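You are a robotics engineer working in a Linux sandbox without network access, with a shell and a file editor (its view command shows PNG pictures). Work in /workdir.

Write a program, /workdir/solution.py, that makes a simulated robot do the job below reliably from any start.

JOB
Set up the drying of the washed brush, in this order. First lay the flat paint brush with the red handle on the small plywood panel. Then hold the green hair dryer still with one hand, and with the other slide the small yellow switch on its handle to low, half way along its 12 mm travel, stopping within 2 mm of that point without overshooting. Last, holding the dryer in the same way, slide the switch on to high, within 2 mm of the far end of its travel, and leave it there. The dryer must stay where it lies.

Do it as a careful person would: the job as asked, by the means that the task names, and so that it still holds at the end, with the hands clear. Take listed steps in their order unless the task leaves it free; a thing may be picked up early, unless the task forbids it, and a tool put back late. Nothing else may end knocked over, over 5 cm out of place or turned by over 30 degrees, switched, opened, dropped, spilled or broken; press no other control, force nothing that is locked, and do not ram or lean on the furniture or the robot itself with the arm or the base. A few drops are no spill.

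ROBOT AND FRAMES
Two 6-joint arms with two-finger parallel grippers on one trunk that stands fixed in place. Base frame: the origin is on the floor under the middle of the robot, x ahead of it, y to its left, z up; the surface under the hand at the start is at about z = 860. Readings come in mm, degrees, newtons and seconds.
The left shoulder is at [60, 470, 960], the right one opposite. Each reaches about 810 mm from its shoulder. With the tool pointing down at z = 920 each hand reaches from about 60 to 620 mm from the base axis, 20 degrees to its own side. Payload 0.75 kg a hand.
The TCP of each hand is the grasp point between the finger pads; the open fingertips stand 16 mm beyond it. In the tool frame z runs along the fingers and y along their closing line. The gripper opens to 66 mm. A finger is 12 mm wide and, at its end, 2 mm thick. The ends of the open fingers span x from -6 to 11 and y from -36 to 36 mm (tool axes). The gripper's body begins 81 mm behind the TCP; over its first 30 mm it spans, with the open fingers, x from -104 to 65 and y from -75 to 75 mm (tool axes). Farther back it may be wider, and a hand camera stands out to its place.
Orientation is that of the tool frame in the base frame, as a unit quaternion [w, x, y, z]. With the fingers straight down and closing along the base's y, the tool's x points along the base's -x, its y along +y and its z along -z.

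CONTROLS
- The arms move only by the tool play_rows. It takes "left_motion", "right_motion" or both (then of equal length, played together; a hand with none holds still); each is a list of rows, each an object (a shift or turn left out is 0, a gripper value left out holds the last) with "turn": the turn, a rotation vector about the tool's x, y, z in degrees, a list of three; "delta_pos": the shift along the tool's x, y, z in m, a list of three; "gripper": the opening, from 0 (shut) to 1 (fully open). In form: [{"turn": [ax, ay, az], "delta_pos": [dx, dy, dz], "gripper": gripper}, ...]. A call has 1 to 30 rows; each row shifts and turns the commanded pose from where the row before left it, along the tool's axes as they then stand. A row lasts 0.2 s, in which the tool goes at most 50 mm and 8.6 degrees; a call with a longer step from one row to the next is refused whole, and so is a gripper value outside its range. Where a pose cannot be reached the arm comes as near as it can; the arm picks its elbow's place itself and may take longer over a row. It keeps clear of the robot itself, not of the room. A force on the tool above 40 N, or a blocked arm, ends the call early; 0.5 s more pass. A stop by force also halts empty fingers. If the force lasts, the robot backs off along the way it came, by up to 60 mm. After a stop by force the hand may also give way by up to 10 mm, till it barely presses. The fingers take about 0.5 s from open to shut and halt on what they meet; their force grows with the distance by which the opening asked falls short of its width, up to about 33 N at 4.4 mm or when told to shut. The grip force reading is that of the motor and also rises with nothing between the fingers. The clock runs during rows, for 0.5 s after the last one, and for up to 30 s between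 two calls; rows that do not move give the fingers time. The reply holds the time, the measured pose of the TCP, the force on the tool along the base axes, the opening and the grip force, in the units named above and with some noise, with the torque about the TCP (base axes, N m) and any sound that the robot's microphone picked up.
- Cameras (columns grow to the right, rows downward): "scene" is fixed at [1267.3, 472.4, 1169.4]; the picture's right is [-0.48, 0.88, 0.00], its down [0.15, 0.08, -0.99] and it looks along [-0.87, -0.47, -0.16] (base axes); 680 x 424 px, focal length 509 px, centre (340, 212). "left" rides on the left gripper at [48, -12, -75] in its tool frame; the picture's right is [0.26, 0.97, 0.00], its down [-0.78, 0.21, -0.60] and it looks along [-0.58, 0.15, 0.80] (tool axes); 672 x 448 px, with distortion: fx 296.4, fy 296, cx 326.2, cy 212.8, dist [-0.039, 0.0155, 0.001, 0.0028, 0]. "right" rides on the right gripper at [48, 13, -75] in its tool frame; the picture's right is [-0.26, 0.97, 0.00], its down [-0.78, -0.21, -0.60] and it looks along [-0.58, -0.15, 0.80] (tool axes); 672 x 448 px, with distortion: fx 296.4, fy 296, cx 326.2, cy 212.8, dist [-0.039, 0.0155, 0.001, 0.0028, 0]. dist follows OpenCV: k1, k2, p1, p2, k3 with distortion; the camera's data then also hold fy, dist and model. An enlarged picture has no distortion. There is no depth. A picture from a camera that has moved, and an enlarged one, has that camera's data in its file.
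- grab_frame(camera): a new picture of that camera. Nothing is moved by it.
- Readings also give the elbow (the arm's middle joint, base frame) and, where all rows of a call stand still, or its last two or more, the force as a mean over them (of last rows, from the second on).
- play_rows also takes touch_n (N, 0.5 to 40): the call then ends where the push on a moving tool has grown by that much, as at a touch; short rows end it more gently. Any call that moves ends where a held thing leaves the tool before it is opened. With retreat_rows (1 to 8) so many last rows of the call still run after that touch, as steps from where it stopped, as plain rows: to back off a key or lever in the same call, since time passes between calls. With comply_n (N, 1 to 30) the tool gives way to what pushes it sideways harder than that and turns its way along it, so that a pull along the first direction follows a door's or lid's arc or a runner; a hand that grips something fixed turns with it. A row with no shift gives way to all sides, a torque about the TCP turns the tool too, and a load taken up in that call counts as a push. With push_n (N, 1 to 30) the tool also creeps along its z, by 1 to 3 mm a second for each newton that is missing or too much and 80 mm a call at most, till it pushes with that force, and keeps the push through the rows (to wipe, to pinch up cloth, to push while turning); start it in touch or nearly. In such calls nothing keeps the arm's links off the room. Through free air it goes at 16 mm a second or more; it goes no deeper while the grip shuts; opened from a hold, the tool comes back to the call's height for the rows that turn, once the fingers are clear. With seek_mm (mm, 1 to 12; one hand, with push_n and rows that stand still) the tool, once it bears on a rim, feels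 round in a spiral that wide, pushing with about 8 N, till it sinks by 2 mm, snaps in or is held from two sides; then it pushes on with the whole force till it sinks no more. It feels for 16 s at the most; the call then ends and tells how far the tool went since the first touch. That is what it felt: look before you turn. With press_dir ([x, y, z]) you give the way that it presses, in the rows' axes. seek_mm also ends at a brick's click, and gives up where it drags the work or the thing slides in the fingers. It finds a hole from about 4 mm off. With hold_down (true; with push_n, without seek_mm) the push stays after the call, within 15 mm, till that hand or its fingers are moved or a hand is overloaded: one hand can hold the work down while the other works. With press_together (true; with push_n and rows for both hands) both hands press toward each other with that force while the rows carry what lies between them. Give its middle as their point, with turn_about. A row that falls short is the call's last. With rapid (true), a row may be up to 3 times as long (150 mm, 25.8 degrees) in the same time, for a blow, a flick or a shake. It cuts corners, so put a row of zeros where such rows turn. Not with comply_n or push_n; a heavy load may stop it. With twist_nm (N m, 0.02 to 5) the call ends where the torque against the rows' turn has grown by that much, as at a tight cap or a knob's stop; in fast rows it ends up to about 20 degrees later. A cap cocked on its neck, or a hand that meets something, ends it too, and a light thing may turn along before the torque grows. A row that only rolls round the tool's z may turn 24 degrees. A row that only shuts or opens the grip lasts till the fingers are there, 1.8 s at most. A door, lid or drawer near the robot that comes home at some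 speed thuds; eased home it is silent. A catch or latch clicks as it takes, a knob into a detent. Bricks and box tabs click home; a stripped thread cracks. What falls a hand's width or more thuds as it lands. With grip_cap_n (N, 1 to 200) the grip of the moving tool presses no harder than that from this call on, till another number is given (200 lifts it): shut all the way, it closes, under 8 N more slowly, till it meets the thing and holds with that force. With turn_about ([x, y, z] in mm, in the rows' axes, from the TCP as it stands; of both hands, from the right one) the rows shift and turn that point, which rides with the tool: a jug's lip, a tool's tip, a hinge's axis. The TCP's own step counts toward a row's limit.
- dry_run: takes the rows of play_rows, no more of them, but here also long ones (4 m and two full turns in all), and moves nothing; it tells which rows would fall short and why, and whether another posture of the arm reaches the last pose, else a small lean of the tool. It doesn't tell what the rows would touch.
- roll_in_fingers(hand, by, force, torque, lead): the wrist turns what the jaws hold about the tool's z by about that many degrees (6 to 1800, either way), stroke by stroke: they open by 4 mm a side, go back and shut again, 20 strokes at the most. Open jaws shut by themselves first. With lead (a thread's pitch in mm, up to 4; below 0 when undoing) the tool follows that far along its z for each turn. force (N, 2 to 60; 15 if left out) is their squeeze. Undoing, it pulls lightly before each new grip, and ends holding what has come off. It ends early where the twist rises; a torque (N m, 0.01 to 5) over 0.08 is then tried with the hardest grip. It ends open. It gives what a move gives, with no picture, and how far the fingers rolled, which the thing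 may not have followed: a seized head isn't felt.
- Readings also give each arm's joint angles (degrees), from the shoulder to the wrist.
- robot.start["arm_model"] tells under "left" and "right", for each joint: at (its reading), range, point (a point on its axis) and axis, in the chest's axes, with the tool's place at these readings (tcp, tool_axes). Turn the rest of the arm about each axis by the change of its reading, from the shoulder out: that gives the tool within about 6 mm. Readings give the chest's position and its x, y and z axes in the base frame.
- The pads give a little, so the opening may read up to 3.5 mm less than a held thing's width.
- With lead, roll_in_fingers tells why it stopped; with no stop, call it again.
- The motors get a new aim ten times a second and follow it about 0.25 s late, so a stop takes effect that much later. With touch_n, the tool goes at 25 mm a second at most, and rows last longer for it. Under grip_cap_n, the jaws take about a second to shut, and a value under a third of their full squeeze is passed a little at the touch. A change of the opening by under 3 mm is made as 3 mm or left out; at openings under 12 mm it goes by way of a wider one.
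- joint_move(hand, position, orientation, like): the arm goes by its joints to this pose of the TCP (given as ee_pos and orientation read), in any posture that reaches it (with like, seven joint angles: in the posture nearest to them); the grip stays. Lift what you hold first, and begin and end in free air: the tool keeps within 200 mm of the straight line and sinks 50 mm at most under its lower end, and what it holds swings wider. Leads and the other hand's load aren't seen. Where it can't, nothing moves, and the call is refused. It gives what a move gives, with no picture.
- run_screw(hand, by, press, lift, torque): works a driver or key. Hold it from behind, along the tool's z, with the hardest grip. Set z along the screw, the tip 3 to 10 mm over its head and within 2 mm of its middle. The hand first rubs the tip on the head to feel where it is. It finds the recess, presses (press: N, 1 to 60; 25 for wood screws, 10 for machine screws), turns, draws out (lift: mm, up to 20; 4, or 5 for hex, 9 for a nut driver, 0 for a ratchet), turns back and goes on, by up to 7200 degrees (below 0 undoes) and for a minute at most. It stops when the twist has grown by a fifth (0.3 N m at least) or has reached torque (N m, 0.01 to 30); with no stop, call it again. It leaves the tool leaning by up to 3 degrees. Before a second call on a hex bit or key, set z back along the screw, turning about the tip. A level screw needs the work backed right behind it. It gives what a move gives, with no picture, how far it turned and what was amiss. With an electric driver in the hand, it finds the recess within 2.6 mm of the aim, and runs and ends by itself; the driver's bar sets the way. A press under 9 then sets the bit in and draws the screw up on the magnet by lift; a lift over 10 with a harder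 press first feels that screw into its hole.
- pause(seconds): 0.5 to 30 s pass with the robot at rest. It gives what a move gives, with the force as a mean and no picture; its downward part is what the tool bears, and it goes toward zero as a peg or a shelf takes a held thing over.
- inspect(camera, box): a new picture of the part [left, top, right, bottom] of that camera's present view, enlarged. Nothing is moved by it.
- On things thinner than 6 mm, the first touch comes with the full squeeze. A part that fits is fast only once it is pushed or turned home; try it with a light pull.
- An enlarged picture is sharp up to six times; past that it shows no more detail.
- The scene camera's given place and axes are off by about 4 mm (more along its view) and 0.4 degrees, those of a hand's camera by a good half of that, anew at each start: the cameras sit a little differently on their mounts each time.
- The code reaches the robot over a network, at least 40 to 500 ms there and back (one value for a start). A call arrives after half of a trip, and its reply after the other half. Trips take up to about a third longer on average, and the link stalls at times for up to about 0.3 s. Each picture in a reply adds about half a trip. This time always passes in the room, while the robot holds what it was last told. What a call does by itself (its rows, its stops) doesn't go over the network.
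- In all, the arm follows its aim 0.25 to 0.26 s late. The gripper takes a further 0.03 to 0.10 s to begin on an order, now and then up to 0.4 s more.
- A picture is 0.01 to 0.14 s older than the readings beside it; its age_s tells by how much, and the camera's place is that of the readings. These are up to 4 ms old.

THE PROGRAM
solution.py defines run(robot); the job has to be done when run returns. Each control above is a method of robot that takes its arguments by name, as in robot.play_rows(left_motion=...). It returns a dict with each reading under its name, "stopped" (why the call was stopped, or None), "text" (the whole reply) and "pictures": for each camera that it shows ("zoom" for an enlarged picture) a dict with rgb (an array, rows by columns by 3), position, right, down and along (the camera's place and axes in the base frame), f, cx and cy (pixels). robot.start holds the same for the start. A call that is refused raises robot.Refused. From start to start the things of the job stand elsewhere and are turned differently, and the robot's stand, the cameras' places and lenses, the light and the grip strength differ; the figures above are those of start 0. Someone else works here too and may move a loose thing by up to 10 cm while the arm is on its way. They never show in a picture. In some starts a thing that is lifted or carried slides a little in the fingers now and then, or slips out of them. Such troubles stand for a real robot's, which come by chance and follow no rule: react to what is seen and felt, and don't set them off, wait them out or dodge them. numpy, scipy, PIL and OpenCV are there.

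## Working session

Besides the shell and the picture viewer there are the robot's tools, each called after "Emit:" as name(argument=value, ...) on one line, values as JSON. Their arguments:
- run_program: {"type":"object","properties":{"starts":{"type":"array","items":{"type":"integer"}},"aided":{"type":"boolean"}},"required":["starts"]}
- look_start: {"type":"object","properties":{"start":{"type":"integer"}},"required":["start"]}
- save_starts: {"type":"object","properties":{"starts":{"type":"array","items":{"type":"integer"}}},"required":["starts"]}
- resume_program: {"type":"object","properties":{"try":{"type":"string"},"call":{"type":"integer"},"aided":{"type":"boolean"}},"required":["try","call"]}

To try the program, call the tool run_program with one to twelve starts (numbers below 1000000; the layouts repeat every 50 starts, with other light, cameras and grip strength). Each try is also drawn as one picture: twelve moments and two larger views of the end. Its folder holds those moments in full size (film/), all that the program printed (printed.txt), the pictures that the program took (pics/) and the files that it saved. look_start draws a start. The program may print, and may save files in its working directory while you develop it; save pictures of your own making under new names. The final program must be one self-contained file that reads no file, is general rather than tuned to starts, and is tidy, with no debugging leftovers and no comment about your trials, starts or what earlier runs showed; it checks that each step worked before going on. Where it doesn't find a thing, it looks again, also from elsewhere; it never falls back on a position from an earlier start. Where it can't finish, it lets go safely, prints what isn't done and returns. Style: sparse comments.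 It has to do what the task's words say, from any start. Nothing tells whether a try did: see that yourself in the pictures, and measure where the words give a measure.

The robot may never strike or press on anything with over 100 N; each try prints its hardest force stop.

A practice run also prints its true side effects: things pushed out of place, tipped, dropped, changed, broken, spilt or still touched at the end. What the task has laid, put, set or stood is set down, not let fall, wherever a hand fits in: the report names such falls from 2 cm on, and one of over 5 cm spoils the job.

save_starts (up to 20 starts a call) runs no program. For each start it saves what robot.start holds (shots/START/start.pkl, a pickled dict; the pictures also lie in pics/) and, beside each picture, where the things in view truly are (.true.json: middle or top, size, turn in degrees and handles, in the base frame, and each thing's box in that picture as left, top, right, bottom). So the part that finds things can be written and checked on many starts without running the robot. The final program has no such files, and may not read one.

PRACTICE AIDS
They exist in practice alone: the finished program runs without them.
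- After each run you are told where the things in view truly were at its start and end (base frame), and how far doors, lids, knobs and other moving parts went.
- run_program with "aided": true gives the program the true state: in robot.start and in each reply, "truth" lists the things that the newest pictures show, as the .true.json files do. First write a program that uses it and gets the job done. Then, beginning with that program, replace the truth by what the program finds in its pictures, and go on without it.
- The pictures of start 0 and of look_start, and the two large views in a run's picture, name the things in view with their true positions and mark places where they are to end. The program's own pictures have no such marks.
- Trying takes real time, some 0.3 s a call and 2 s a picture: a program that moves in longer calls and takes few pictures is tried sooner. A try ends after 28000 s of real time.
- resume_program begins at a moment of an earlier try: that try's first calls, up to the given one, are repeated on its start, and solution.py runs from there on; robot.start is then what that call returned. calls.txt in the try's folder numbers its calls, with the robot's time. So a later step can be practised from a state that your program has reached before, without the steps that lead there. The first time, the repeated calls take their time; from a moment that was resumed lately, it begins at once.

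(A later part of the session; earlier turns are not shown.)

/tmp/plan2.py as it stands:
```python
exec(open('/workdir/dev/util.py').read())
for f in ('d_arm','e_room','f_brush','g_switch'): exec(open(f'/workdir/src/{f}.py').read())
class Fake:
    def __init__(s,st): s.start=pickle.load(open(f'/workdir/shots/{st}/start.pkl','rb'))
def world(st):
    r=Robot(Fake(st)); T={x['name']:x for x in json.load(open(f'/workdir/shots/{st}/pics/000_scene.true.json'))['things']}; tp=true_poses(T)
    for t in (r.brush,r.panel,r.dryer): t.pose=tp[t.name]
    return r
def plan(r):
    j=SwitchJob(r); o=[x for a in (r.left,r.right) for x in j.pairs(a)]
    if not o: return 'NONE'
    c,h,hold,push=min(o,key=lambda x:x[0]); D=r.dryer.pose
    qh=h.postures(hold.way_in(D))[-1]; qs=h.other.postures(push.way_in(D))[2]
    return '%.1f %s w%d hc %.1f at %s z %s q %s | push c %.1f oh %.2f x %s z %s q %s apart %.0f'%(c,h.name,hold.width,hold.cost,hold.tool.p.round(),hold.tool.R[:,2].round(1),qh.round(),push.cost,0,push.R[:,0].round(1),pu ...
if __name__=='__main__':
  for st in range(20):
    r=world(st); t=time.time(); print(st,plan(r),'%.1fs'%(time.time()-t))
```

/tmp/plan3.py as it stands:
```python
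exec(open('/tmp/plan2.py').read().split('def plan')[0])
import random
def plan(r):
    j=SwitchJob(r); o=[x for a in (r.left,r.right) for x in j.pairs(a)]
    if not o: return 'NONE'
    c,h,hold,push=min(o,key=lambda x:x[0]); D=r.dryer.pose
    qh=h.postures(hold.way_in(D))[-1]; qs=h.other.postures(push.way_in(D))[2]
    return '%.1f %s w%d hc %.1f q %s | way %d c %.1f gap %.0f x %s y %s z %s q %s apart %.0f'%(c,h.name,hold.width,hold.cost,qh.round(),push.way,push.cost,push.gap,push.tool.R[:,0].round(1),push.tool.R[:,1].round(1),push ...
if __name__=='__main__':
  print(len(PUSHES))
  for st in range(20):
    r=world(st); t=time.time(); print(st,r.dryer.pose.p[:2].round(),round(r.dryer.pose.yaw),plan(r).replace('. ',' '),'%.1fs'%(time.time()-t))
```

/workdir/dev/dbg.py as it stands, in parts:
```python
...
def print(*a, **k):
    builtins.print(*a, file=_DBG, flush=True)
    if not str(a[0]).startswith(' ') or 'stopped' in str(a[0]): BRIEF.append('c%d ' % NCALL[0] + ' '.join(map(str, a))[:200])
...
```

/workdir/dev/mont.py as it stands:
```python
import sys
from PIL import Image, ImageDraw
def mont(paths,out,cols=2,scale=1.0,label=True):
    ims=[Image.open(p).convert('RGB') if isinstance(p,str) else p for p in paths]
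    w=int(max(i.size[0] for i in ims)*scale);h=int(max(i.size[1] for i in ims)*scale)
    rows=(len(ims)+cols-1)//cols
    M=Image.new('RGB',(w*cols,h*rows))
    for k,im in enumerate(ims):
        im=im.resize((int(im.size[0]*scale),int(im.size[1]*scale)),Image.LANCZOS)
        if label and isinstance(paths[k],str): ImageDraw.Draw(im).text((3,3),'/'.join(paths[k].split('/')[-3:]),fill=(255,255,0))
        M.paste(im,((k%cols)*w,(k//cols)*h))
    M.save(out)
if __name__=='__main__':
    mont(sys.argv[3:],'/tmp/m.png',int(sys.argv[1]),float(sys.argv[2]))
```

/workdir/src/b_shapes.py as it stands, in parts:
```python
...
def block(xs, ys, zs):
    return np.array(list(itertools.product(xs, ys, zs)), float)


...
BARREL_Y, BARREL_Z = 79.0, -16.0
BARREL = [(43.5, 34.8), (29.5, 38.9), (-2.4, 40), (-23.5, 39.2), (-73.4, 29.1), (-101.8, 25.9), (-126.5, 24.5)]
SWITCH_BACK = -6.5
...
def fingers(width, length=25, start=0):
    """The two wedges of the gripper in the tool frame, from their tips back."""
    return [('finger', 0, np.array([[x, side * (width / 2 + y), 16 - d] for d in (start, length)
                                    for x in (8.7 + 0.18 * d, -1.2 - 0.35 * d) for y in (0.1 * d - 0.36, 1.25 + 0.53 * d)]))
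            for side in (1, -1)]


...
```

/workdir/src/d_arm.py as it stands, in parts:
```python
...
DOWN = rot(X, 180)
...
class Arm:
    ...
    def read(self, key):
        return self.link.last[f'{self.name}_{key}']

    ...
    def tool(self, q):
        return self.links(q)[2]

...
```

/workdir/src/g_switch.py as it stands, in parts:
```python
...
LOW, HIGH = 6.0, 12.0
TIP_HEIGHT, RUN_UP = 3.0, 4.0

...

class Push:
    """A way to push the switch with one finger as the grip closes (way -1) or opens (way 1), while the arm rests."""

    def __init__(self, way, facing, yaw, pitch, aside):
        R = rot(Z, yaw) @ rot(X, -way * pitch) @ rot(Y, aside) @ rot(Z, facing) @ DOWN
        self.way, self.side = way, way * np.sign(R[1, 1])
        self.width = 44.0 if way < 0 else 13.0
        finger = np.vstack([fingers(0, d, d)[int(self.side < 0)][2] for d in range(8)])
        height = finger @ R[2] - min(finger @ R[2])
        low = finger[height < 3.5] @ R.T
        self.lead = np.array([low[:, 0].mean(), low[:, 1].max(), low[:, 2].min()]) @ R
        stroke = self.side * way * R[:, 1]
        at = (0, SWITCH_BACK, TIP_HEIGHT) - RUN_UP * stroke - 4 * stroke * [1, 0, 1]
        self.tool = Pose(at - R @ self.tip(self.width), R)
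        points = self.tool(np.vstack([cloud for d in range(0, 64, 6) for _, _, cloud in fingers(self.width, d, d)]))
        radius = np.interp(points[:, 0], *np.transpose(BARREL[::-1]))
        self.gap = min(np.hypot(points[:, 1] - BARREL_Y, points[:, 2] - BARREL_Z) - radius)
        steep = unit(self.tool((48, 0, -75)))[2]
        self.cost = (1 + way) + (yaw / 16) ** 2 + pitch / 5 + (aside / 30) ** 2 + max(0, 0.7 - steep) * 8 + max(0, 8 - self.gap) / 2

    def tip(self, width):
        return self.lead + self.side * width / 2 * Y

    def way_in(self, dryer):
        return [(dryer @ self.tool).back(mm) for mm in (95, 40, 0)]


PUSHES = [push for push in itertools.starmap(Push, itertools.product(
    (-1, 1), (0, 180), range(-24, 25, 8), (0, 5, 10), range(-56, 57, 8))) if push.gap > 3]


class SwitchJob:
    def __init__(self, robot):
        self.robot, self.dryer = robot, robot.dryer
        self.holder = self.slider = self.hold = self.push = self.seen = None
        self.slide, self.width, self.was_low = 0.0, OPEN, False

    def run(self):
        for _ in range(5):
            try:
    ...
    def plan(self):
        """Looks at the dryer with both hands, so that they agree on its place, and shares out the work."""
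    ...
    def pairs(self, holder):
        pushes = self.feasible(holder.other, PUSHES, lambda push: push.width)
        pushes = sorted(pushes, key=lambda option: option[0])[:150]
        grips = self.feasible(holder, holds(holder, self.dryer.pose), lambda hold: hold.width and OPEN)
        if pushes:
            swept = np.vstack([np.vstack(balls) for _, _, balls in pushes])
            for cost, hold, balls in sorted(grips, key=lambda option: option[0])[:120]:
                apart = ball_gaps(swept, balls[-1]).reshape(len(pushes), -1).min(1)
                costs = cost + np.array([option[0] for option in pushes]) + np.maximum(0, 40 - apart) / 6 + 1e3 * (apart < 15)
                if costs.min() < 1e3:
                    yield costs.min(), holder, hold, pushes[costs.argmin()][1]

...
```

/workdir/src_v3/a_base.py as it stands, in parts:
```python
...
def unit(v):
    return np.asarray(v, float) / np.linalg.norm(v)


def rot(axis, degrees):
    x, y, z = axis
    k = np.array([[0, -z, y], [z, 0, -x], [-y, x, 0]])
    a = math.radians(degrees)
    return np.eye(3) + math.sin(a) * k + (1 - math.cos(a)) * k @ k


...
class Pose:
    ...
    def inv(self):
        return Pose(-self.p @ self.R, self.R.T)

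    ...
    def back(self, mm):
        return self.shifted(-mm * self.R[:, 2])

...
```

```bash
cd /workdir; cat runs/017_start3/dbg.txt | tail -60; cat runs/017_start3/printed.txt | tail -20; ls runs/017_start3
```

```text
 go c14-15 0.0s right [  0.  -16.6  99.8   0.   96.8   2.1] miss [-2.4 -0.2  1.8] w 66.0
 go c15-16 0.0s left [ -62.3   36.5   45.2    1.4   53.4 -151.9] miss [ 0.5 -6.6 -5.1] w 66.0
  f008 c17 find dryer [ 460.6 -236.6  907.5] -34.3 up [10.5  7.9] err [10.   5.3 -2.  -1.4 -2.5  0.8] {'yellow': (26, 0.96), 'plate': (53, 0.93), 'green': (191, 0.99)}
 learn c17-17 0.0s True left dryer L [ 0.5  0.5 -0.1  0.9  0.3 -1.9] R [-0.4  0.4 -0.1  1.5 -2.3  1.9] up [9.8 7.8] err [12.3  6.6 -2.3 -1.1 -1.9  1.4] lens [ 48.5 -13.1 -78.2] True
 plan c11-17 3.7s holder left w 54 cost 0.0 at [-111.7   79.   -13.5] z [ 0.5 -0.  -0.9] push -1 0.0 x [1. 0. 0.] z [ 0. -0. -1.]
 go c17-19 0.1s left [-70.1  40.1  58.5  34.8  56.4 131.9] miss [  0.3   0.9 -11.7] w 66.0
  f009 c20 fit dryer [ 462.4 -239.8  908.7] -34.4 up [8.9 7.7] err [11.8  2.2 -0.9 -0.7 -1.1  0.7] {'green': (99, 0.82)}
 settle c20-22 0.0s left miss [ 1.1 -1.7 -0.4 -0.3  0.  -0. ] lag [-2.4  1.1  5. ]
  f010 c23 fit dryer [ 458.9 -236.6  907.7] -33.9 up [9.6 7.4] err [ 8.3  5.3 -1.8 -1.3 -1.4  1.2] {'green': (99, 0.88)}
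 settle c23-25 0.0s left miss [ 0.7 -0.6 -0.2  0.1 -0.1  0.1] lag [-3.5  0.6  4.4]
 jaws c25-26 0.0s left (0, 16) w 56.1 F 14.4
 take_hold c17-26 0.7s None
 jaws c26-27 0.0s right (44.0,) w 43.9 F 0.0
 go c27-28 0.0s right [  35.4   10.8   84.7   -6.6   73.6 -110.3] miss [1.9 1.9 0. ] w 43.9
  f011 c29 fit dryer [ 461.5 -234.   907.2] -34.7 up [9.5 8.6] err [10.9  6.9 -1.4 -0.3 -2.1  0.5] {'yellow': (42, 1.0), 'plate': (73, 0.91), 'green': (124, 0.75)}
 watch c29-30 0.3s w 44.0/43.9 tip [  1.7 -11.9  98.6] s 0.04 true -0.0 off -11.9 dryer [427.0, -206.0, 889.0] -34.0 11
 settle c30-33 0.0s right miss [ 0.2  0.4  0.8  0.  -0.   0.2] lag [1.6 0.8 5.5]
 watch c33-34 0.2s w 44.0/43.9 tip [ 1.1 -9.6 42.1] s 0.04 true -0.0 off -9.7 dryer [428.0, -206.0, 889.0] -34.0 11
 settle c34-36 0.0s right miss [ 0.9  0.6 -1.1 -0.1 -0.1 -0. ] lag [ 0.6 -0.3  6.5]
 watch c36-37 0.3s w 44.0/43.9 tip [  0.1 -11.   18.1] s 0.02 true -0.0 off -11.0 dryer [428.0, -206.0, 889.0] -34.0 11
 settle c37-39 0.0s right miss [ 0.4 -0.1 -0.1 -0.2  0.   0.1] lag [1.  1.1 6.6]
 watch c39-40 0.2s w 44.0/43.9 tip [ -0.6 -10.2   3.2] s 0.03 true -0.0 off -10.2 dryer [428.0, -206.0, 889.0] -34.0 11
 jaws c40-41 0.0s right (np.float64(34.519814642801926),) w 35.0 F 0.1
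 watch c41-42 0.2s w 34.5/35.0 tip [-0.3 -6.2  2. ] s 0.14 true 0.1 off -6.3 dryer [428.0, -206.0, 889.0] -34.0 11
 jaws c42-43 0.0s right (np.float64(30.744577379492853),) w 31.4 F 0.1
 watch c43-44 0.2s w 30.7/31.4 tip [ 0.1 -5.   1.6] s 1.12 true 1.1 off -6.1 dryer [428.0, -206.0, 889.0] -34.0 11
 jaws c44-45 0.0s right (np.float64(26.062169806714284),) w 26.4 F 0.6
 watch c45-46 0.2s w 26.1/26.4 tip [ 0.  -3.5  1.6] s 2.71 true 2.7 off -6.2 dryer [428.0, -206.0, 888.0] -34.0 11
 jaws c46-47 0.0s right (np.float64(19.88742444228313),) w 19.5 F 0.1
 watch c47-48 0.3s w 19.9/19.5 tip [ 0.  -0.2  1.6] s 6.37 true 6.4 off -6.6 dryer [428.0, -206.0, 888.0] -34.0 12
 jaws c48-49 0.0s right (np.float64(25.88742444228313),) w 25.4 F 0.0
 watch c50-51 0.2s w 25.9/25.4 tip [-0.  -3.7  1.7] s 6.45 true 6.4 off -10.1 dryer [429.0, -206.0, 888.0] -34.0 12
 push_to c40-51 1.2s None
 jaws c51-52 0.0s right (np.float64(16.67508871731897),) w 16.2 F 0.8
 watch c52-53 0.2s w 16.7/16.2 tip [-0.   1.2  1.7] s 7.78 true 7.7 off -6.6 dryer [429.0, -206.0, 888.0] -34.0 12
 jaws c53-54 0.0s right (np.float64(12.5),) w 12.9 F 1.3
 watch c54-55 0.2s w 12.5/12.9 tip [-0.   3.5  1.7] s 9.91 true 9.7 off -6.4 dryer [429.0, -206.0, 888.0] -34.0 12
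 jaws c55-56 0.0s right (np.float64(12.5),) w 12.9 F 1.9
 watch c56-57 0.3s w 12.5/12.9 tip [-0.   3.6  1.7] s 9.99 true 9.8 off -6.4 dryer [429.0, -206.0, 888.0] -34.0 12
 jaws c57-58 0.0s right (np.float64(12.5),) w 12.9 F 0.9
 watch c58-59 0.2s w 12.5/12.9 tip [-0.   3.7  1.7] s 10.05 true 9.9 off -6.4 dryer [429.0, -206.0, 888.0] -34.0 12
 jaws c59-60 0.0s right (np.float64(12.5),) w 12.9 F 1.2
 watch c60-61 0.3s w 12.5/12.9 tip [-0.   3.7  1.7] s 9.81 true 9.9 off -6.1 dryer [429.0, -206.0, 888.0] -34.0 12
 jaws c61-62 0.0s right (np.float64(12.5),) w 12.9 F 0.9
 watch c62-63 0.2s w 12.5/12.9 tip [-0.   3.7  1.7] s 10.01 true 9.9 off -6.3 dryer [429.0, -206.0, 888.0] -34.0 12
 jaws c63-64 0.0s right (np.float64(12.5),) w 12.9 F 1.3
 watch c64-65 0.2s w 12.5/12.9 tip [-0.1  3.7  1.6] s 10.04 true 9.9 off -6.3 dryer [429.0, -206.0, 888.0] -34.0 12
 jaws c65-66 0.0s right (np.float64(12.5),) w 12.9 F 1.2
 watch c66-67 0.3s w 12.5/12.9 tip [-0.1  3.7  1.6] s 10.03 true 9.9 off -6.3 dryer [429.0, -206.0, 888.0] -34.0 12
 jaws c67-68 0.0s right (np.float64(12.5),) w 12.9 F 1.5
   [sound] 69 ['heard: click']
 jaws c68-69 0.0s right (np.float64(18.5),) w 18.5 F 0.0
 watch c70-71 0.2s w 18.5/18.8 tip [-0.2  0.3  1.6] s 11.93 true 12.0 off -11.7 dryer [429.0, -206.0, 888.0] -34.0 12
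 push_to c51-71 2.0s None
 go c72-73 0.0s right [   0.   -16.6   99.8    0.    96.8 -109.1] miss [-4.3 -0.9  0.3] w 18.8
 jaws c73-74 0.0s right (66.0,) w 66.0 F 0.0
 jaws c74-75 0.0s left (66.0,) w 66.0 F 0.0
 go c76-78 0.0s left [  0.  -16.6  99.8   0.   96.8 136.1] miss [-1.6 -1.5  4.4] w 66.0
 jaws c78-79 0.0s left (66.0,) w 66.0 F 0.0
done
hold left 54/56 | s=6.4/6.4 | s=11.9/12.0 | c79 done
calls.txt
dbg.txt
f001_find_dryer.jpg
f002_find_panel.jpg
f003_find_panel.jpg
f004_find_dryer.jpg
f005_find_dryer.jpg
f006_find_dryer.jpg
f007_find_dryer.jpg
f008_find_dryer.jpg
f009_fit_dryer.jpg
f010_fit_dryer.jpg
f011_fit_dryer.jpg
f012_fit_dryer.jpg
f013_fit_dryer.jpg
f014_fit_dryer.jpg
f015_fit_dryer.jpg
f016_fit_dryer.jpg
f017_fit_dryer.jpg
f018_fit_dryer.jpg
f019_fit_dryer.jpg
f020_fit_dryer.jpg
f021_fit_dryer.jpg
f022_fit_dryer.jpg
f023_fit_dryer.jpg
f024_fit_dryer.jpg
f025_fit_dryer.jpg
f026_fit_dryer.jpg
f027_fit_dryer.jpg
f028_fit_dryer.jpg
f029_fit_dryer.jpg
film
film.png
log.pkl
pics
printed.txt
solution.py
```

```bash
cd /workdir; cat runs/017_start6/dbg.txt | sed -n 8,60p | cut -c1-260; ls runs/017_start6 | head -40
```

```text
  f003 c10 find panel [475.4 326.  877.2] 34.7 up [0.7 1.3] err [   2.4   11.    -0.8   -0.3    2.2 -179.3] {'wood': (87, 1.0)}
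 learn c10-10 0.0s True left panel L [ 0.  -0.1 -0.2 -1.1 -0.5  0. ] R [0. 0. 0. 0. 0. 0.] up [0. 0.] err [   3.1    0.7    0.    -0.     0.  -179.6] lens [ 47.4 -11.7 -73.2] True
 go c10-11 0.0s left [ -50.1   25.9   61.6    1.6   47.5 -152.2] miss [ 1.  -2.6 -3.2] w 65.9
  f004 c12 find dryer [569.8 -47.  904. ] 89.5 up [-0.2  8.2] err [ 0.8 -2.6 -1.2 -0.2  0.5 -0.5] {'yellow': (26, 1.0), 'plate': (42, 0.79), 'green': (199, 0.99)}
 learn c12-12 0.0s True left dryer L [ 0.  -0.3 -0.1 -1.1 -0.5  0.4] R [0. 0. 0. 0. 0. 0.] up [0.  7.9] err [ 1.2 -2.4  1.5  0.   0.2 -0.8] lens [ 47.4 -11.7 -73.2] True
 go c12-13 0.0s left [   0.   -16.5   99.8    0.    96.8 -151.1] miss [-4.5 -2.6  5.1] w 65.9
 go c13-14 0.0s right [ 39.9  23.5  54.9  -1.2  71.6 152.3] miss [ 2.2  3.2 -1.9] w 65.9
  f005 c15 find dryer [569.3 -49.2 899.5] 87.3 up [0.5 9.1] err [ 0.2 -4.8 -5.7  0.5  1.5 -2.7] {'yellow': (28, 1.0), 'plate': (51, 0.88), 'green': (202, 0.99)}
 learn c15-15 0.0s True right dryer L [ 0.  -0.3 -0.1 -1.1 -0.4  0.8] R [ 0.4 -0.4 -0.3 -0.4 -0.1 -1.1] up [0.2 7.9] err [ 1.1 -2.1  1.4  0.2  0.2 -1.2] lens [ 45.8  16.2 -74.5] True
  f006 c16 find dryer [563.  -39.1 908.2] 89.6 up [-0.2  7.7] err [-6.   5.3  3.1 -0.2  0.  -0.4] {'plate': (5, 0.83), 'green': (157, 0.97)}
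 go c16-17 0.0s right [ 41.   23.3  55.8  -1.2  70.9 152.4] miss [ 1.3  2.7 -7.9] w 65.9
  f007 c18 find dryer [570.2 -46.9 906.7] 88.6 up [0.3 8. ] err [ 1.2 -2.5  1.6  0.3  0.3 -1.4] {'yellow': (28, 1.0), 'plate': (52, 0.9), 'green': (204, 0.99)}
 learn c18-18 0.0s True right dryer L [ 0.1 -0.3 -0.1 -1.1 -0.3  0.9] R [ 0.4 -0.4 -0.3 -0.3 -0.3 -1. ] up [0.6 7.9] err [ 1.8 -1.4  1.9  0.6  0.2 -1.5] lens [ 45.8  16.2 -74.5] True
 go c18-19 0.0s right [  0.  -16.5  99.8   0.   96.8 152. ] miss [-5.9 -0.4  4.5] w 65.9
 go c19-20 0.0s left [ -50.    28.6   56.7    1.5   49.7 -152.1] miss [ 0.6 -2.9 -2.9] w 65.9
  f008 c21 find dryer [570.6 -45.4 905.8] 88.9 up [-0.   7.7] err [ 1.6 -1.   0.6 -0.   0.1 -1.1] {'yellow': (26, 1.0), 'plate': (41, 0.77), 'green': (192, 0.99)}
 learn c21-21 0.0s True left dryer L [-0.  -0.4 -0.1 -1.1 -0.2  0.9] R [ 0.5 -0.4 -0.3 -0.4 -0.1 -1.1] up [0.2 7.9] err [ 0.6 -1.6  1.7  0.2  0.2 -1.2] lens [ 47.4 -11.7 -73.2] True
 plan c15-21 3.5s holder right w 54 cost 0.0 at [-111.7   79.   -13.5] z [ 0.5 -0.  -0.9] push 1 7.7 x [-0.5 -0.2  0.8] z [-0.8 -0.3 -0.6]
 go c21-22 0.0s left [   0.   -16.5   99.8    0.    96.8 -151.9] miss [-6.  -2.1  5. ] w 65.9
 go c22-23 0.0s right [ 20.1  27.5  71.3  31.5  78.3 107.7] miss [ 1.6  1.5 -2.5] w 65.9
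  f009 c24 fit dryer [566.4 -44.8 903.3] 89.0 up [0.2 8.1] err [-2.6 -0.4 -1.8  0.2  0.5 -1. ] {'green': (87, 0.94)}
 settle c24-26 0.0s right miss [-1.1 -0.4 -1.9 -0.2  0.2 -0.3] lag [0.5 0.9 6.2]
  f010 c27 fit dryer [565.9 -42.2 903.9] 89.6 up [-0.5  8.1] err [-3.1  2.2 -1.2 -0.5  0.5 -0.4] {'green': (73, 0.8)}
 settle c27-34 0.0s right miss [ 0.5  0.3 -0.2 -0.1 -0.5 -0.1] lag [-1.1  0.9  2. ]
 jaws c34-35 0.0s right (0, 16) w 56.3 F 13.8
 take_hold c21-35 0.7s None
 jaws c35-36 0.0s left (13.0,) w 13.2 F 0.0
 go c36-37 0.0s left [ -31.1   40.7   59.6  -47.3   45.8 -124. ] miss [-0.2 -2.8 -1. ] w 13.2
  f011 c38 fit dryer [566.1 -49.  907.4] 88.4 up [0.9 7.5] err [-3.6 -4.3  2.3  0.9 -0.2 -0.6] {'yellow': (40, 1.0), 'plate': (62, 0.89), 'green': (114, 0.91)}
 watch c38-39 0.2s w 13.0/13.2 tip [82.2 17.8 55. ] s -0.04 true -0.0 off 17.9 dryer [554.0, -86.0, 891.0] 89.0 8
 settle c39-41 0.0s left miss [ 0.6 -2.  -1.1 -0.  -0.2 -0.3] lag [-0.5  2.   2.3]
 watch c41-42 0.2s w 13.0/13.2 tip [35.5  4.7 24.7] s -0.05 true -0.0 off 4.7 dryer [554.0, -86.0, 891.0] 89.0 8
 settle c42-44 0.0s left miss [ 2.2 -0.8  0.4 -0.1 -0.2  0.2] lag [-0.9  1.9  1.2]
Switch: the switch is not in sight.
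 go c46-47 0.0s left [   0.   -16.5   99.8    0.    96.8 -133.4] miss [-5.1 -1.1  4.2] w 13.2
 jaws c47-48 0.0s left (66.0,) w 65.7 F 0.0
 jaws c48-49 0.0s right (66.0,) w 65.9 F 0.2
 go c50-51 0.0s right [  0.  -16.5  99.8   0.   96.8 108.8] miss [-4.3 -1.4  2.8] w 65.9
 jaws c51-52 0.0s right (66.0,) w 65.9 F 0.0
  f015 c53 find dryer [562.  -38.7 907.7] 89.5 up [-0.1  7.8] err [-7.7  5.   2.6 -0.1  0.2  0.5] {'plate': (6, 1.0), 'green': (145, 0.9)}
 go c53-54 0.0s right [ 41.1  23.1  56.   -1.2  70.9 152.4] miss [ 2.2  1.7 -1.1] w 65.9
  f016 c55 find dryer [569.7 -45.7 906.7] 88.5 up [0.1 7.9] err [-0.  -2.1  1.6  0.1  0.2 -0.5] {'yellow': (29, 1.0), 'plate': (53, 0.88), 'green': (207, 1.0)}
 learn c55-55 0.0s True right dryer L [ 0.  -0.4 -0.1 -1.1 -0.1  1. ] R [ 0.5 -0.4 -0.3 -0.3 -0.3 -1.1] up [0.4 7.9] err [ 0.3 -1.   1.9  0.4  0.2 -0.5] lens [ 45.8  16.2 -74.5] True
 go c55-56 0.0s right [  0.  -16.5  99.8   0.   96.8 152.3] miss [-3.9  1.4  6. ] w 65.9
 go c56-57 0.0s left [ -50.    28.2   57.3    1.5   49.5 -152.1] miss [-0.7 -3.7 -0.5] w 65.7
  f017 c58 find dryer [570.4 -44.8 906.5] 88.7 up [0.1 7.6] err [ 0.7 -1.2  1.4  0.1 -0.1 -0.3] {'yellow': (26, 1.0), 'plate': (41, 0.76), 'green': (195, 1.0)}
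 learn c58-58 0.0s True left dryer L [-0.  -0.5 -0.1 -1.1 -0.   0.9] R [ 0.6 -0.4 -0.3 -0.4 -0.2 -1.1] up [0.2 7.9] err [-0.3 -1.3  1.7  0.2  0.2 -0.4] lens [ 47.4 -11.7 -73.2] True
 plan c52-58 3.4s holder right w 54 cost 0.0 at [-111.7   79.   -13.5] z [ 0.5 -0.  -0.9] push 1 7.7 x [-0.5 -0.2  0.8] z [-0.8 -0.3 -0.6]
 go c58-59 0.0s left [   0.   -16.5   99.8    0.    96.8 -151.4] miss [-4.6 -0.5  4.9] w 65.7
 go c59-60 0.0s right [ 20.2  27.4  71.5  31.5  78.1 107.9] miss [ 1.6  3.5 -1.5] w 65.9
  f018 c61 fit dryer [567.  -44.5 905. ] 88.5 up [0.9 8.3] err [-2.8 -0.8 -0.1  0.9  0.6 -0.5] {'green': (83, 0.92)}
 settle c61-64 0.0s right miss [-0.1 -0.5 -0.6  0.1  0.2  0.1] lag [ 0.9 -1.   7.2]
  f019 c65 fit dryer [566.6 -42.2 904.8] 89.1 up [0.3 8.3] err [-3.2  1.5 -0.3  0.3  0.6  0.1] {'green': (72, 0.78)}
calls.txt
dbg.txt
f001_find_dryer.jpg
f002_find_panel.jpg
f003_find_panel.jpg
f004_find_dryer.jpg
f005_find_dryer.jpg
f006_find_dryer.jpg
f007_find_dryer.jpg
f008_find_dryer.jpg
f009_fit_dryer.jpg
f010_fit_dryer.jpg
f011_fit_dryer.jpg
f012_fit_dryer.jpg
f013_fit_dryer.jpg
f014_fit_dryer.jpg
f015_find_dryer.jpg
f016_find_dryer.jpg
f017_find_dryer.jpg
f018_fit_dryer.jpg
f019_fit_dryer.jpg
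f020_fit_dryer.jpg
f021_fit_dryer.jpg
f022_fit_dryer.jpg
f023_fit_dryer.jpg
f024_find_dryer.jpg
f025_find_dryer.jpg
f026_find_dryer.jpg
f027_fit_dryer.jpg
f028_fit_dryer.jpg
f029_fit_dryer.jpg
f030_fit_dryer.jpg
f031_fit_dryer.jpg
f032_fit_dryer.jpg
f033_find_dryer.jpg
f034_find_dryer.jpg
f035_find_dryer.jpg
f036_fit_dryer.jpg
f037_fit_dryer.jpg
f038_fit_dryer.jpg
```

```bash
cd /workdir; python3 /tmp/plan3.py
```

```text
1230
0 [ 359. -134.] -140 6.3 left w38 hc 1.1 q [-70  32  91  55  18 113.] | way -1 c 1.6 gap 8 x [ 0.9  0.3 -0.4] y [ 0.3 -1   0 ] z [-0.4 -0.1 -0.9] q [ 49  10 107  -6  41  -4.] apart 35 3.4s
1 [ 534. -231.] -90 18.7 left w0 hc 15.5 q [-46  66  31   0   8  -0.] | way -1 c 0.0 gap 9 x [1 0 0.] y [ 0 -1  0.] z [ 0 -0 -1.] q [ 28  35  64  -4  74 -61.] apart 51 1.1s
2 [ 443. -146.] -61 2.0 left w54 hc 0.4 q [ -45   38   75  -30   34 -145.] | way -1 c 0.0 gap 9 x [1 0 0.] y [ 0 -1  0.] z [ 0 -0 -1.] q [ 45  29  74 -11  72 -71.] apart 46 4.9s
3 [ 451. -242.] -35 1.1 left w54 hc 0.0 q [-66  56  40  30  58 140.] | way -1 c 0.0 gap 9 x [1 0 0.] y [ 0 -1  0.] z [ 0 -0 -1.] q [  33   16   94   -5   59 -110.] apart 40 2.4s
4 [409. -73.] -119 4.9 left w38 hc 1.4 q [ -70   31   98   94   30 -126.] | way -1 c 1.4 gap 7 x [-0.9 -0.1  0.4] y [-0.1  1   0 ] z [-0.4 -0.1 -0.9] q [ 48  27  78  -1  59 158.] apart 40 4.5s
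5 [ 578. -198.] 91 13.5 left w0 hc 9.6 q [-56  56  43   0  13  -0.] | way -1 c 1.6 gap 7 x [0.8 0  0.5] y [-0 -1  0.] z [ 0.5 -0  -0.8] q [ 17  47  49  33  83 104.] apart 44 0.6s
6 [569. -44.] 90 8.6 right w54 hc 0.0 q [ 25  34  76  33  67 105.] | way 1 c 7.7 gap 19 x [-0.5 -0.2  0.8] y [-0.4  0.9 -0 ] z [-0.8 -0.3 -0.6] q [ -36   61   33  -39   46 -136.] apart 112 2.0s
7 [ 475. -111.] -20 1.7 left w54 hc 0.0 q [-64  35  80  44  49 112.] | way -1 c 0.0 gap 9 x [1 0 0.] y [ 0 -1  0.] z [ 0 -0 -1.] q [  44   35   65   -5   70 -116.] apart 40 4.4s
8 [529. -52.] -23 2.8 left w54 hc 0.2 q [-55  29  96  69  32  96.] | way -1 c 0.5 gap 10 x [-1  -0.1 -0.3] y [-0.1  1   0 ] z [ 0.3  0  -1 ] q [ 48  51  37 -21  74  67.] apart 50 4.3s
9 [ 489. -159.] -110 4.9 left w38 hc 1.4 q [-69  57  49  59  42 -88.] | way -1 c 1.4 gap 7 x [-0.9 -0.1  0.4] y [-0.1  1   0 ] z [-0.4 -0.1 -0.9] q [ 33  29  76   6  62 131.] apart 40 1.4s
10 [601. -75.] -3 3.2 left w54 hc 0.5 q [-59  47  61  54  58 103.] | way -1 c 2.6 gap 12 x [0.9 0.2 0.4] y [ 0.3 -1  -0.1] z [ 0.4  0.2 -0.9] q [  37   51   40    0   61 -154.] apart 41 2.1s
11 [522.  10.] 31 3.1 left w54 hc 0.9 q [-70  47  61  51  83  63.] | way -1 c 1.0 gap 9 x [-0.9 -0.1 -0.4] y [-0.1  1   0 ] z [ 0.4  0.1 -0.9] q [45 57 27  4 70  8.] apart 43 2.8s
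12 [ 470. -113.] 170 4.9 right w54 hc 1.4 q [27 37 65 -0 66 38.] | way -1 c 2.8 gap 10 x [-0.7  0.2  0.6] y [0.3 1  0 ] z [-0.6  0.2 -0.8] q [-61  57  33  22  52 135.] apart 60 2.9s
13 [ 406. -108.] -141 6.9 left w38 hc 1.1 q [-63  31  93  46  12 126.] | way -1 c 1.6 gap 8 x [ 0.9  0.3 -0.4] y [ 0.3 -1   0 ] z [-0.4 -0.1 -0.9] q [47 19 94 -5 45 -7.] apart 35 2.7s
14 [ 377. -100.] -115 1.3 left w54 hc 0.4 q [-43  51  47 -27  55 -91.] | way -1 c 0.1 gap 9 x [ 1   0  -0.1] y [ 0 -1  0.] z [-0.1 -0  -1 ] q [ 51  23  85  -6  63 -12.] apart 43 4.3s
15 [515. -72.] 58 4.6 left w54 hc 1.9 q [-67  52  44  25  54  45.] | way -1 c 0.3 gap 8 x [1  0  0.3] y [-0 -1  0.] z [ 0.3 -0  -1 ] q [ 38  45  48  13  75 159.] apart 42 2.0s
16 [ 436. -181.] -48 0.2 left w54 hc 0.2 q [-59  36  76  25  32 154.] | way -1 c 0.0 gap 9 x [1 0 0.] y [ 0 -1  0.] z [ 0 -0 -1.] q [ 38  22  85   1  65 -94.] apart 54 3.5s
17 [463. -67.] -34 2.6 left w54 hc 0.2 q [-55  27  90  26  41 143.] | way -1 c 0.2 gap 9 x [-1  -0.1  0 ] y [-0.1  1   0 ] z [-0  0 -1.] q [48 42 51 -8 78 75.] apart 44 4.1s
18 [419. -25.] -88 2.4 left w54 hc 0.2 q [ -35   35   77  -25   47 -112.] | way -1 c 0.3 gap 8 x [-1   0   0.3] y [0 1 0.] z [-0.3  0  -1 ] q [ 51  41  53  -1  76 137.] apart 56 4.3s
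19 [ 356. -108.] -173 3.1 right w54 hc 0.8 q [38 37 64 -7 82 32.] | way -1 c 2.1 gap 10 x [-0.8  0.2  0.5] y [0.3 1  0 ] z [-0.5  0.1 -0.8] q [-72  53  38  29  68 109.] apart 60 4.1s
```

```bash
cd /workdir; python3 dev/mont.py 2 1 runs/017_start6/f011_fit_dryer.jpg runs/017_start6/f012_fit_dryer.jpg runs/017_start6/f013_fit_dryer.jpg runs/017_start6/f014_fit_dryer.jpg
```

```text
(no output)
```

View /tmp/m.png

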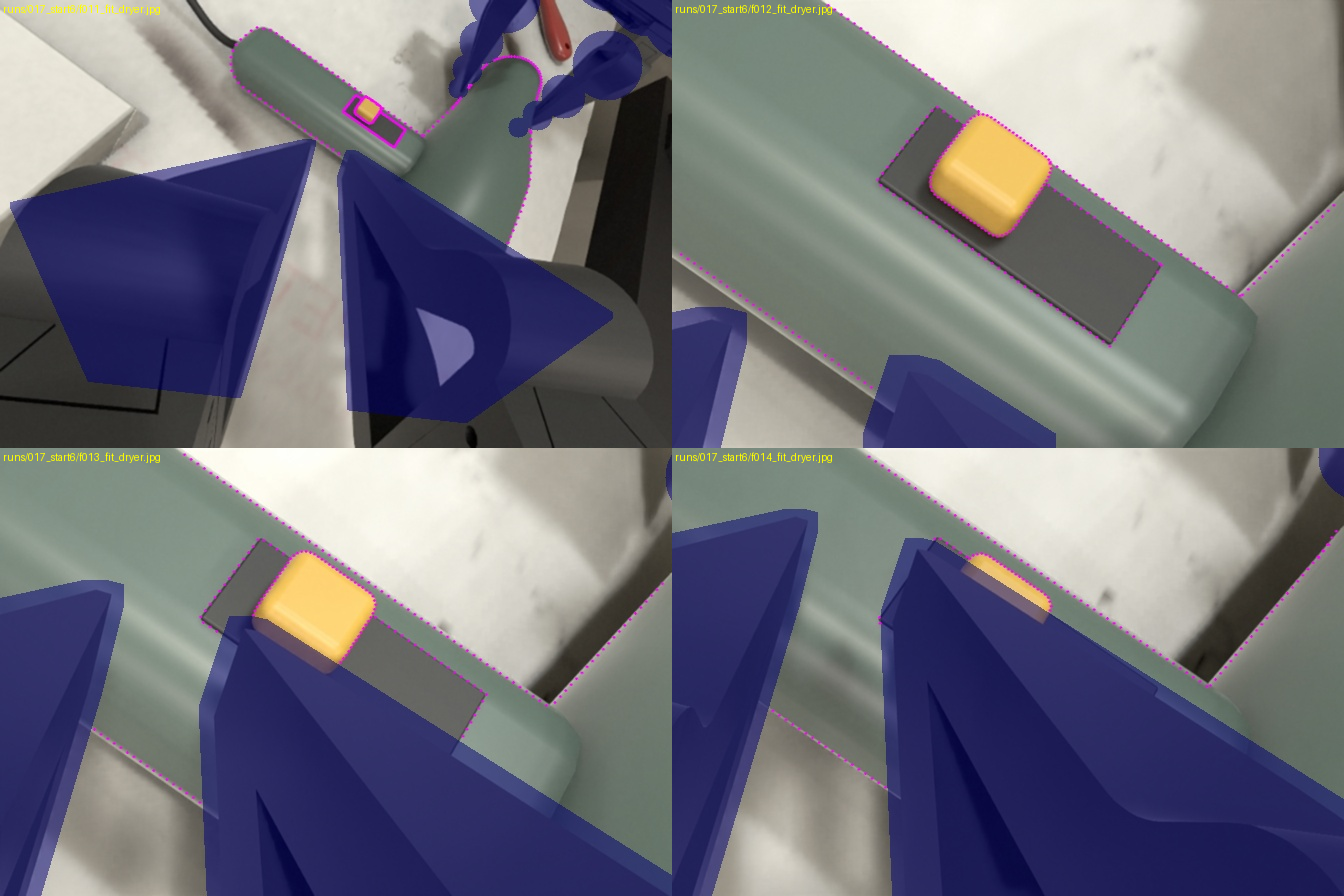

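```bash
cd /workdir; cat > /tmp/vis.py <<'E'
exec(open('/tmp/plan2.py').read().split('def plan')[0])
def vis(push, camy):
    out=[]
    for s in (0,6):
        w=push.width+push.way*2*(s+4)
        K=push.tool.inv(block((-5,0,5),(s-5.5,s,s+5.5),(7.5,)))
        P=K[:,None]+np.linspace(0,0.7,40)[:,None]*((48,camy,-75)-K)[:,None]
        x,y,d=P[...,0],abs(P[...,1])-w/2,16-P[...,2]
        ins=(d>-1)&(x>-2.2-0.35*d)&(x<9.7+0.18*d)&(y>0.1*d-1.4)&(y<2.25+0.53*d)
        out.append(1-ins.any(1).mean())
    return min(out)
import collections
for way in (-1,1):
    c=collections.Counter((round(min(vis(p,12),vis(p,-12)),1)) for p in PUSHES if p.way==way); print(way,sorted(c.items()))
for p in PUSHES:
    if p.way<0 and min(vis(p,12),vis(p,-12))<0.7 and p.cost<4: print(round(p.cost,1),p.tool.R[:,0].round(1),p.tool.R[:,2].round(1),vis(p,12),vis(p,-12))
E
python3 /tmp/vis.py | head -40
```

```text
-1 [(np.float64(0.9), 244), (np.float64(1.0), 356)]
1 [(np.float64(0.0), 352), (np.float64(0.1), 88), (np.float64(0.2), 48), (np.float64(0.3), 68), (np.float64(0.4), 54), (np.float64(0.6), 12), (np.float64(0.7), 8)]
```

```bash
cd /workdir; cp -r src src_v4; python3 - <<'E'
import re
s=open('src/g_switch.py').read()
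a=s.index('class Push:'); b=s.index('class SwitchJob:')
s=s[:a]+'''class Push:
    """A way to stand astride the switch, so that the finger behind it pushes as the grip closes while the arm rests."""

    def __init__(self, facing, yaw, pitch, aside):
        R = rot(Z, yaw) @ rot(X, pitch) @ rot(Y, aside) @ rot(Z, facing) @ DOWN
        self.side = -np.sign(R[1, 1])
        finger = np.vstack([fingers(0, d, d)[int(self.side < 0)][2] for d in range(8)])
        height = finger @ R[2] - min(finger @ R[2])
        low = finger[height < 3.5] @ R.T
        self.lead = np.array([low[:, 0].mean(), low[:, 1].max(), low[:, 2].min()]) @ R
        stroke = -self.side * R[:, 1]
        at = (0, SWITCH_BACK, TIP_HEIGHT) - RUN_UP * stroke - 4 * stroke * [1, 0, 1]
        self.tool = Pose(at - R @ self.tip(ASTRIDE), R)
        points = self.tool(np.vstack([cloud for d in range(0, 64, 6) for _, _, cloud in fingers(ASTRIDE, d, d)]))
        radius = np.interp(points[:, 0], *np.transpose(BARREL[::-1]))
        self.gap = min(np.hypot(points[:, 1] - BARREL_Y, points[:, 2] - BARREL_Z) - radius)
        steep = unit(self.tool((48, 0, -75)))[2]
        self.cost = (yaw / 16) ** 2 + pitch / 5 + (aside / 30) ** 2 + max(0, 0.7 - steep) * 8 + max(0, 8 - self.gap) / 2

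    def tip(self, width):
        return self.lead + self.side * width / 2 * Y

    def way_in(self, dryer):
        return [(dryer @ self.tool).back(mm) for mm in (95, 40, 0)]


PUSHES = [push for push in itertools.starmap(Push, itertools.product(
    (0, 180), range(-24, 25, 8), (0, 5, 10), range(-56, 57, 8))) if push.gap > 3]


'''+s[b:]
s=s.replace('TIP_HEIGHT, RUN_UP = 3.0, 4.0','TIP_HEIGHT, RUN_UP, ASTRIDE = 3.0, 4.0, 44.0').replace('lambda push: push.width','lambda push: ASTRIDE')
open('src/g_switch.py','w').write(s)
E
sed -i 's/push.way,/-1,/; s/push.width/44/' /tmp/plan3.py
cat > /tmp/plan4.py <<'E'
exec(open('/tmp/plan3.py').read().split("if __name__")[0])
import sys
rng=np.random.default_rng(int(sys.argv[1]))
r=world(6); print('6',plan(r))
for k in range(60):
    c=np.array([rng.uniform(400,570),rng.uniform(-245,20),889]); yaw=rng.uniform(-180,180); rock=rng.choice([0,8.6])
    R=rot(Z,yaw)@rot(X,7.7)@rot(Y,-rock); r.dryer.pose=Pose(c+R@[41.6,-13,16],R)
    print(c[:2].round(),round(yaw),plan(r).replace('. ',' ')[:150],flush=True)
E
(python3 /tmp/plan4.py 1 > /tmp/p1.txt &  python3 /tmp/plan4.py 2 > /tmp/p2.txt; wait); head -1 /tmp/p1.txt; cat /tmp/p1.txt /tmp/p2.txt | grep -c NONE;  cat /tmp/p1.txt /tmp/p2.txt | grep -E 'NONE|w0'
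```

```text
6 10.0 right w54 hc 0.0 q [ 25.  34.  76.  33.  67. 105.] | way -1 c 9.8 gap 4 x [-0.5 -0.4  0.8] y [-0.4  0.9  0.2] z [-0.8 -0.2 -0.6] q [ -37.   58.   38.  -46.   47. -139.] apart 83
5
[ 491. -158.] 104 11.1 left w0 hc 8.2 q [-68  52  48  52  37 116.] | way -1 c 0.7 gap 8 x [-0.9  0  -0.4] y [0 1 0.] z [ 0.4  0  -0.9] q [ 28  41  57  34  81 -79.] apar
[ 556. -235.] 10 11.2 left w0 hc 9.4 q [-56  60  40   0  12  -0.] | way -1 c 0.1 gap 8 x [-1   0  -0.1] y [0 1 0.] z [ 0.1  0  -1 ] q [22 36 62  4 63 12.] apart 71
[ 447. -243.] 52 8.6 left w0 hc 8.4 q [ -51   49   53  -55   35 -113.] | way -1 c 0.1 gap 8 x [1  0  0.1] y [-0 -1  0.] z [ 0.1 -0  -1 ] q [ 27  25  81  11  70 152.] a
[ 500. -239.] 62 8.8 left w0 hc 8.6 q [-48  53  51 -71  33 -98.] | way -1 c 0.1 gap 8 x [1  0  0.1] y [-0 -1  0.] z [ 0.1 -0  -1 ] q [ 25  37  62  11  80 142.] apart 3
[ 541. -228.] 117 15.4 left w0 hc 9.7 q [-68  65  33  75  34   9.] | way -1 c 2.9 gap 8 x [ 0.8 -0.4  0.4] y [-0.4 -0.9  0 ] z [ 0.4 -0.2 -0.9] q [ 23  41  57  22  82 1
[ 464. -161.] 69 8.4 left w0 hc 7.9 q [ -50   42   53  -21   55 -142.] | way -1 c 0.3 gap 10 x [1  0.1 0.1] y [ 0.1 -1   0 ] z [ 0.1  0  -1 ] q [ 34  40  57  12  82 13
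[ 472. -217.] 48 8.6 left w0 hc 8.4 q [ -47   48   56  -56   35 -111.] | way -1 c 0.1 gap 8 x [1  0  0.1] y [-0 -1  0.] z [ 0.1 -0  -1 ] q [ 28  32  71  10  73 158.] a
[566. -79.] 70 9.8 left w0 hc 8.2 q [-61  47  61  62  33 104.] | way -1 c 1.6 gap 7 x [0.8 0  0.5] y [-0 -1  0.] z [ 0.5 -0  -0.8] q [ 30  53  41  34  61 133.] apart
[ 486. -241.] -2 8.7 left w0 hc 8.2 q [ -51   58   40  -50   38 -119.] | way -1 c 0.0 gap 9 x [1 0 0.] y [ 0 -1  0.] z [ 0 -0 -1.] q [  25   25   81    3   63 -154.] a
[ 570. -176.] 126 NONE
[ 426. -130.] 61 8.0 left w0 hc 8.0 q [-76  49  49  49  64 101.] | way -1 c 0.0 gap 9 x [-1  0  0.] y [0 1 0.] z [ 0  0 -1.] q [ 40  35  63  11  76 -23.] apart 43
[ 557. -120.] 70 9.8 left w0 hc 8.2 q [ -40   41   62  -41   39 -124.] | way -1 c 1.6 gap 7 x [0.8 0  0.5] y [-0 -1  0.] z [ 0.5 -0  -0.8] q [ 29  51  42  28  69 135.]
[ 418. -217.] -107 16.1 left w0 hc 15.2 q [-55  59  37   1  24  89.] | way -1 c 0.0 gap 9 x [-1  0  0.] y [0 1 0.] z [ 0  0 -1.] q [ 35  10 105  -7  61 145.] apart 57
[516. -20.] 52 8.9 left w0 hc 8.0 q [-66  39  69  54  59  91.] | way -1 c 0.9 gap 9 x [0.9 0.1 0.4] y [ 0.1 -1   0 ] z [ 0.4  0.1 -0.9] q [ 40  51  40  19  60 156.] 
[ 541. -113.] 69 8.9 left w0 hc 8.2 q [-63  46  61  61  33 105.] | way -1 c 0.7 gap 8 x [-0.9  0  -0.4] y [0 1 0.] z [ 0.4  0  -0.9] q [ 30  47  47  28  66 -44.] apart
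[ 564. -229.] -105 NONE
[ 531. -228.] -113 NONE
[ 535. -231.] 172 NONE
[ 504. -222.] -88 17.7 left w0 hc 15.4 q [-50  65  30  -1  17 -89.] | way -1 c 0.0 gap 9 x [1 0 0.] y [ 0 -1  0.] z [ 0 -0 -1.] q [ 27  24  83  -4  66 -64.] apart 48
[ 539. -214.] 168 NONE
[563. -57.] 86 13.4 left w0 hc 8.2 q [-61  47  60  62  33 104.] | way -1 c 4.8 gap 10 x [ 0.6 -0.2  0.7] y [-0.1 -1  -0.2] z [ 0.8  0  -0.7] q [ 28  59  37  57  65 1
[ 565. -174.] -87 15.9 left w0 hc 11.1 q [-45  66  35   0   5  -0.] | way -1 c 0.1 gap 9 x [-1   0   0.1] y [0 1 0.] z [-0.1  0  -1 ] q [ 28  40  54  -4  79 115.] apart
[ 564. -241.] 104 19.7 left w0 hc 15.4 q [-57  60  35   0  17  -0.] | way -1 c 2.5 gap 6 x [ 0.8 -0.1  0.5] y [-0.1 -1   0 ] z [ 0.5 -0.1 -0.8] q [14 47 52 40 85 97.] a
[ 440. -225.] 88 9.0 left w0 hc 8.4 q [-74  57  44  66  34 104.] | way -1 c 0.3 gap 9 x [-1   0.1  0.1] y [0.1 1  0 ] z [-0.1  0  -1 ] q [ 34  33  67   6  87 -47.] apa
```

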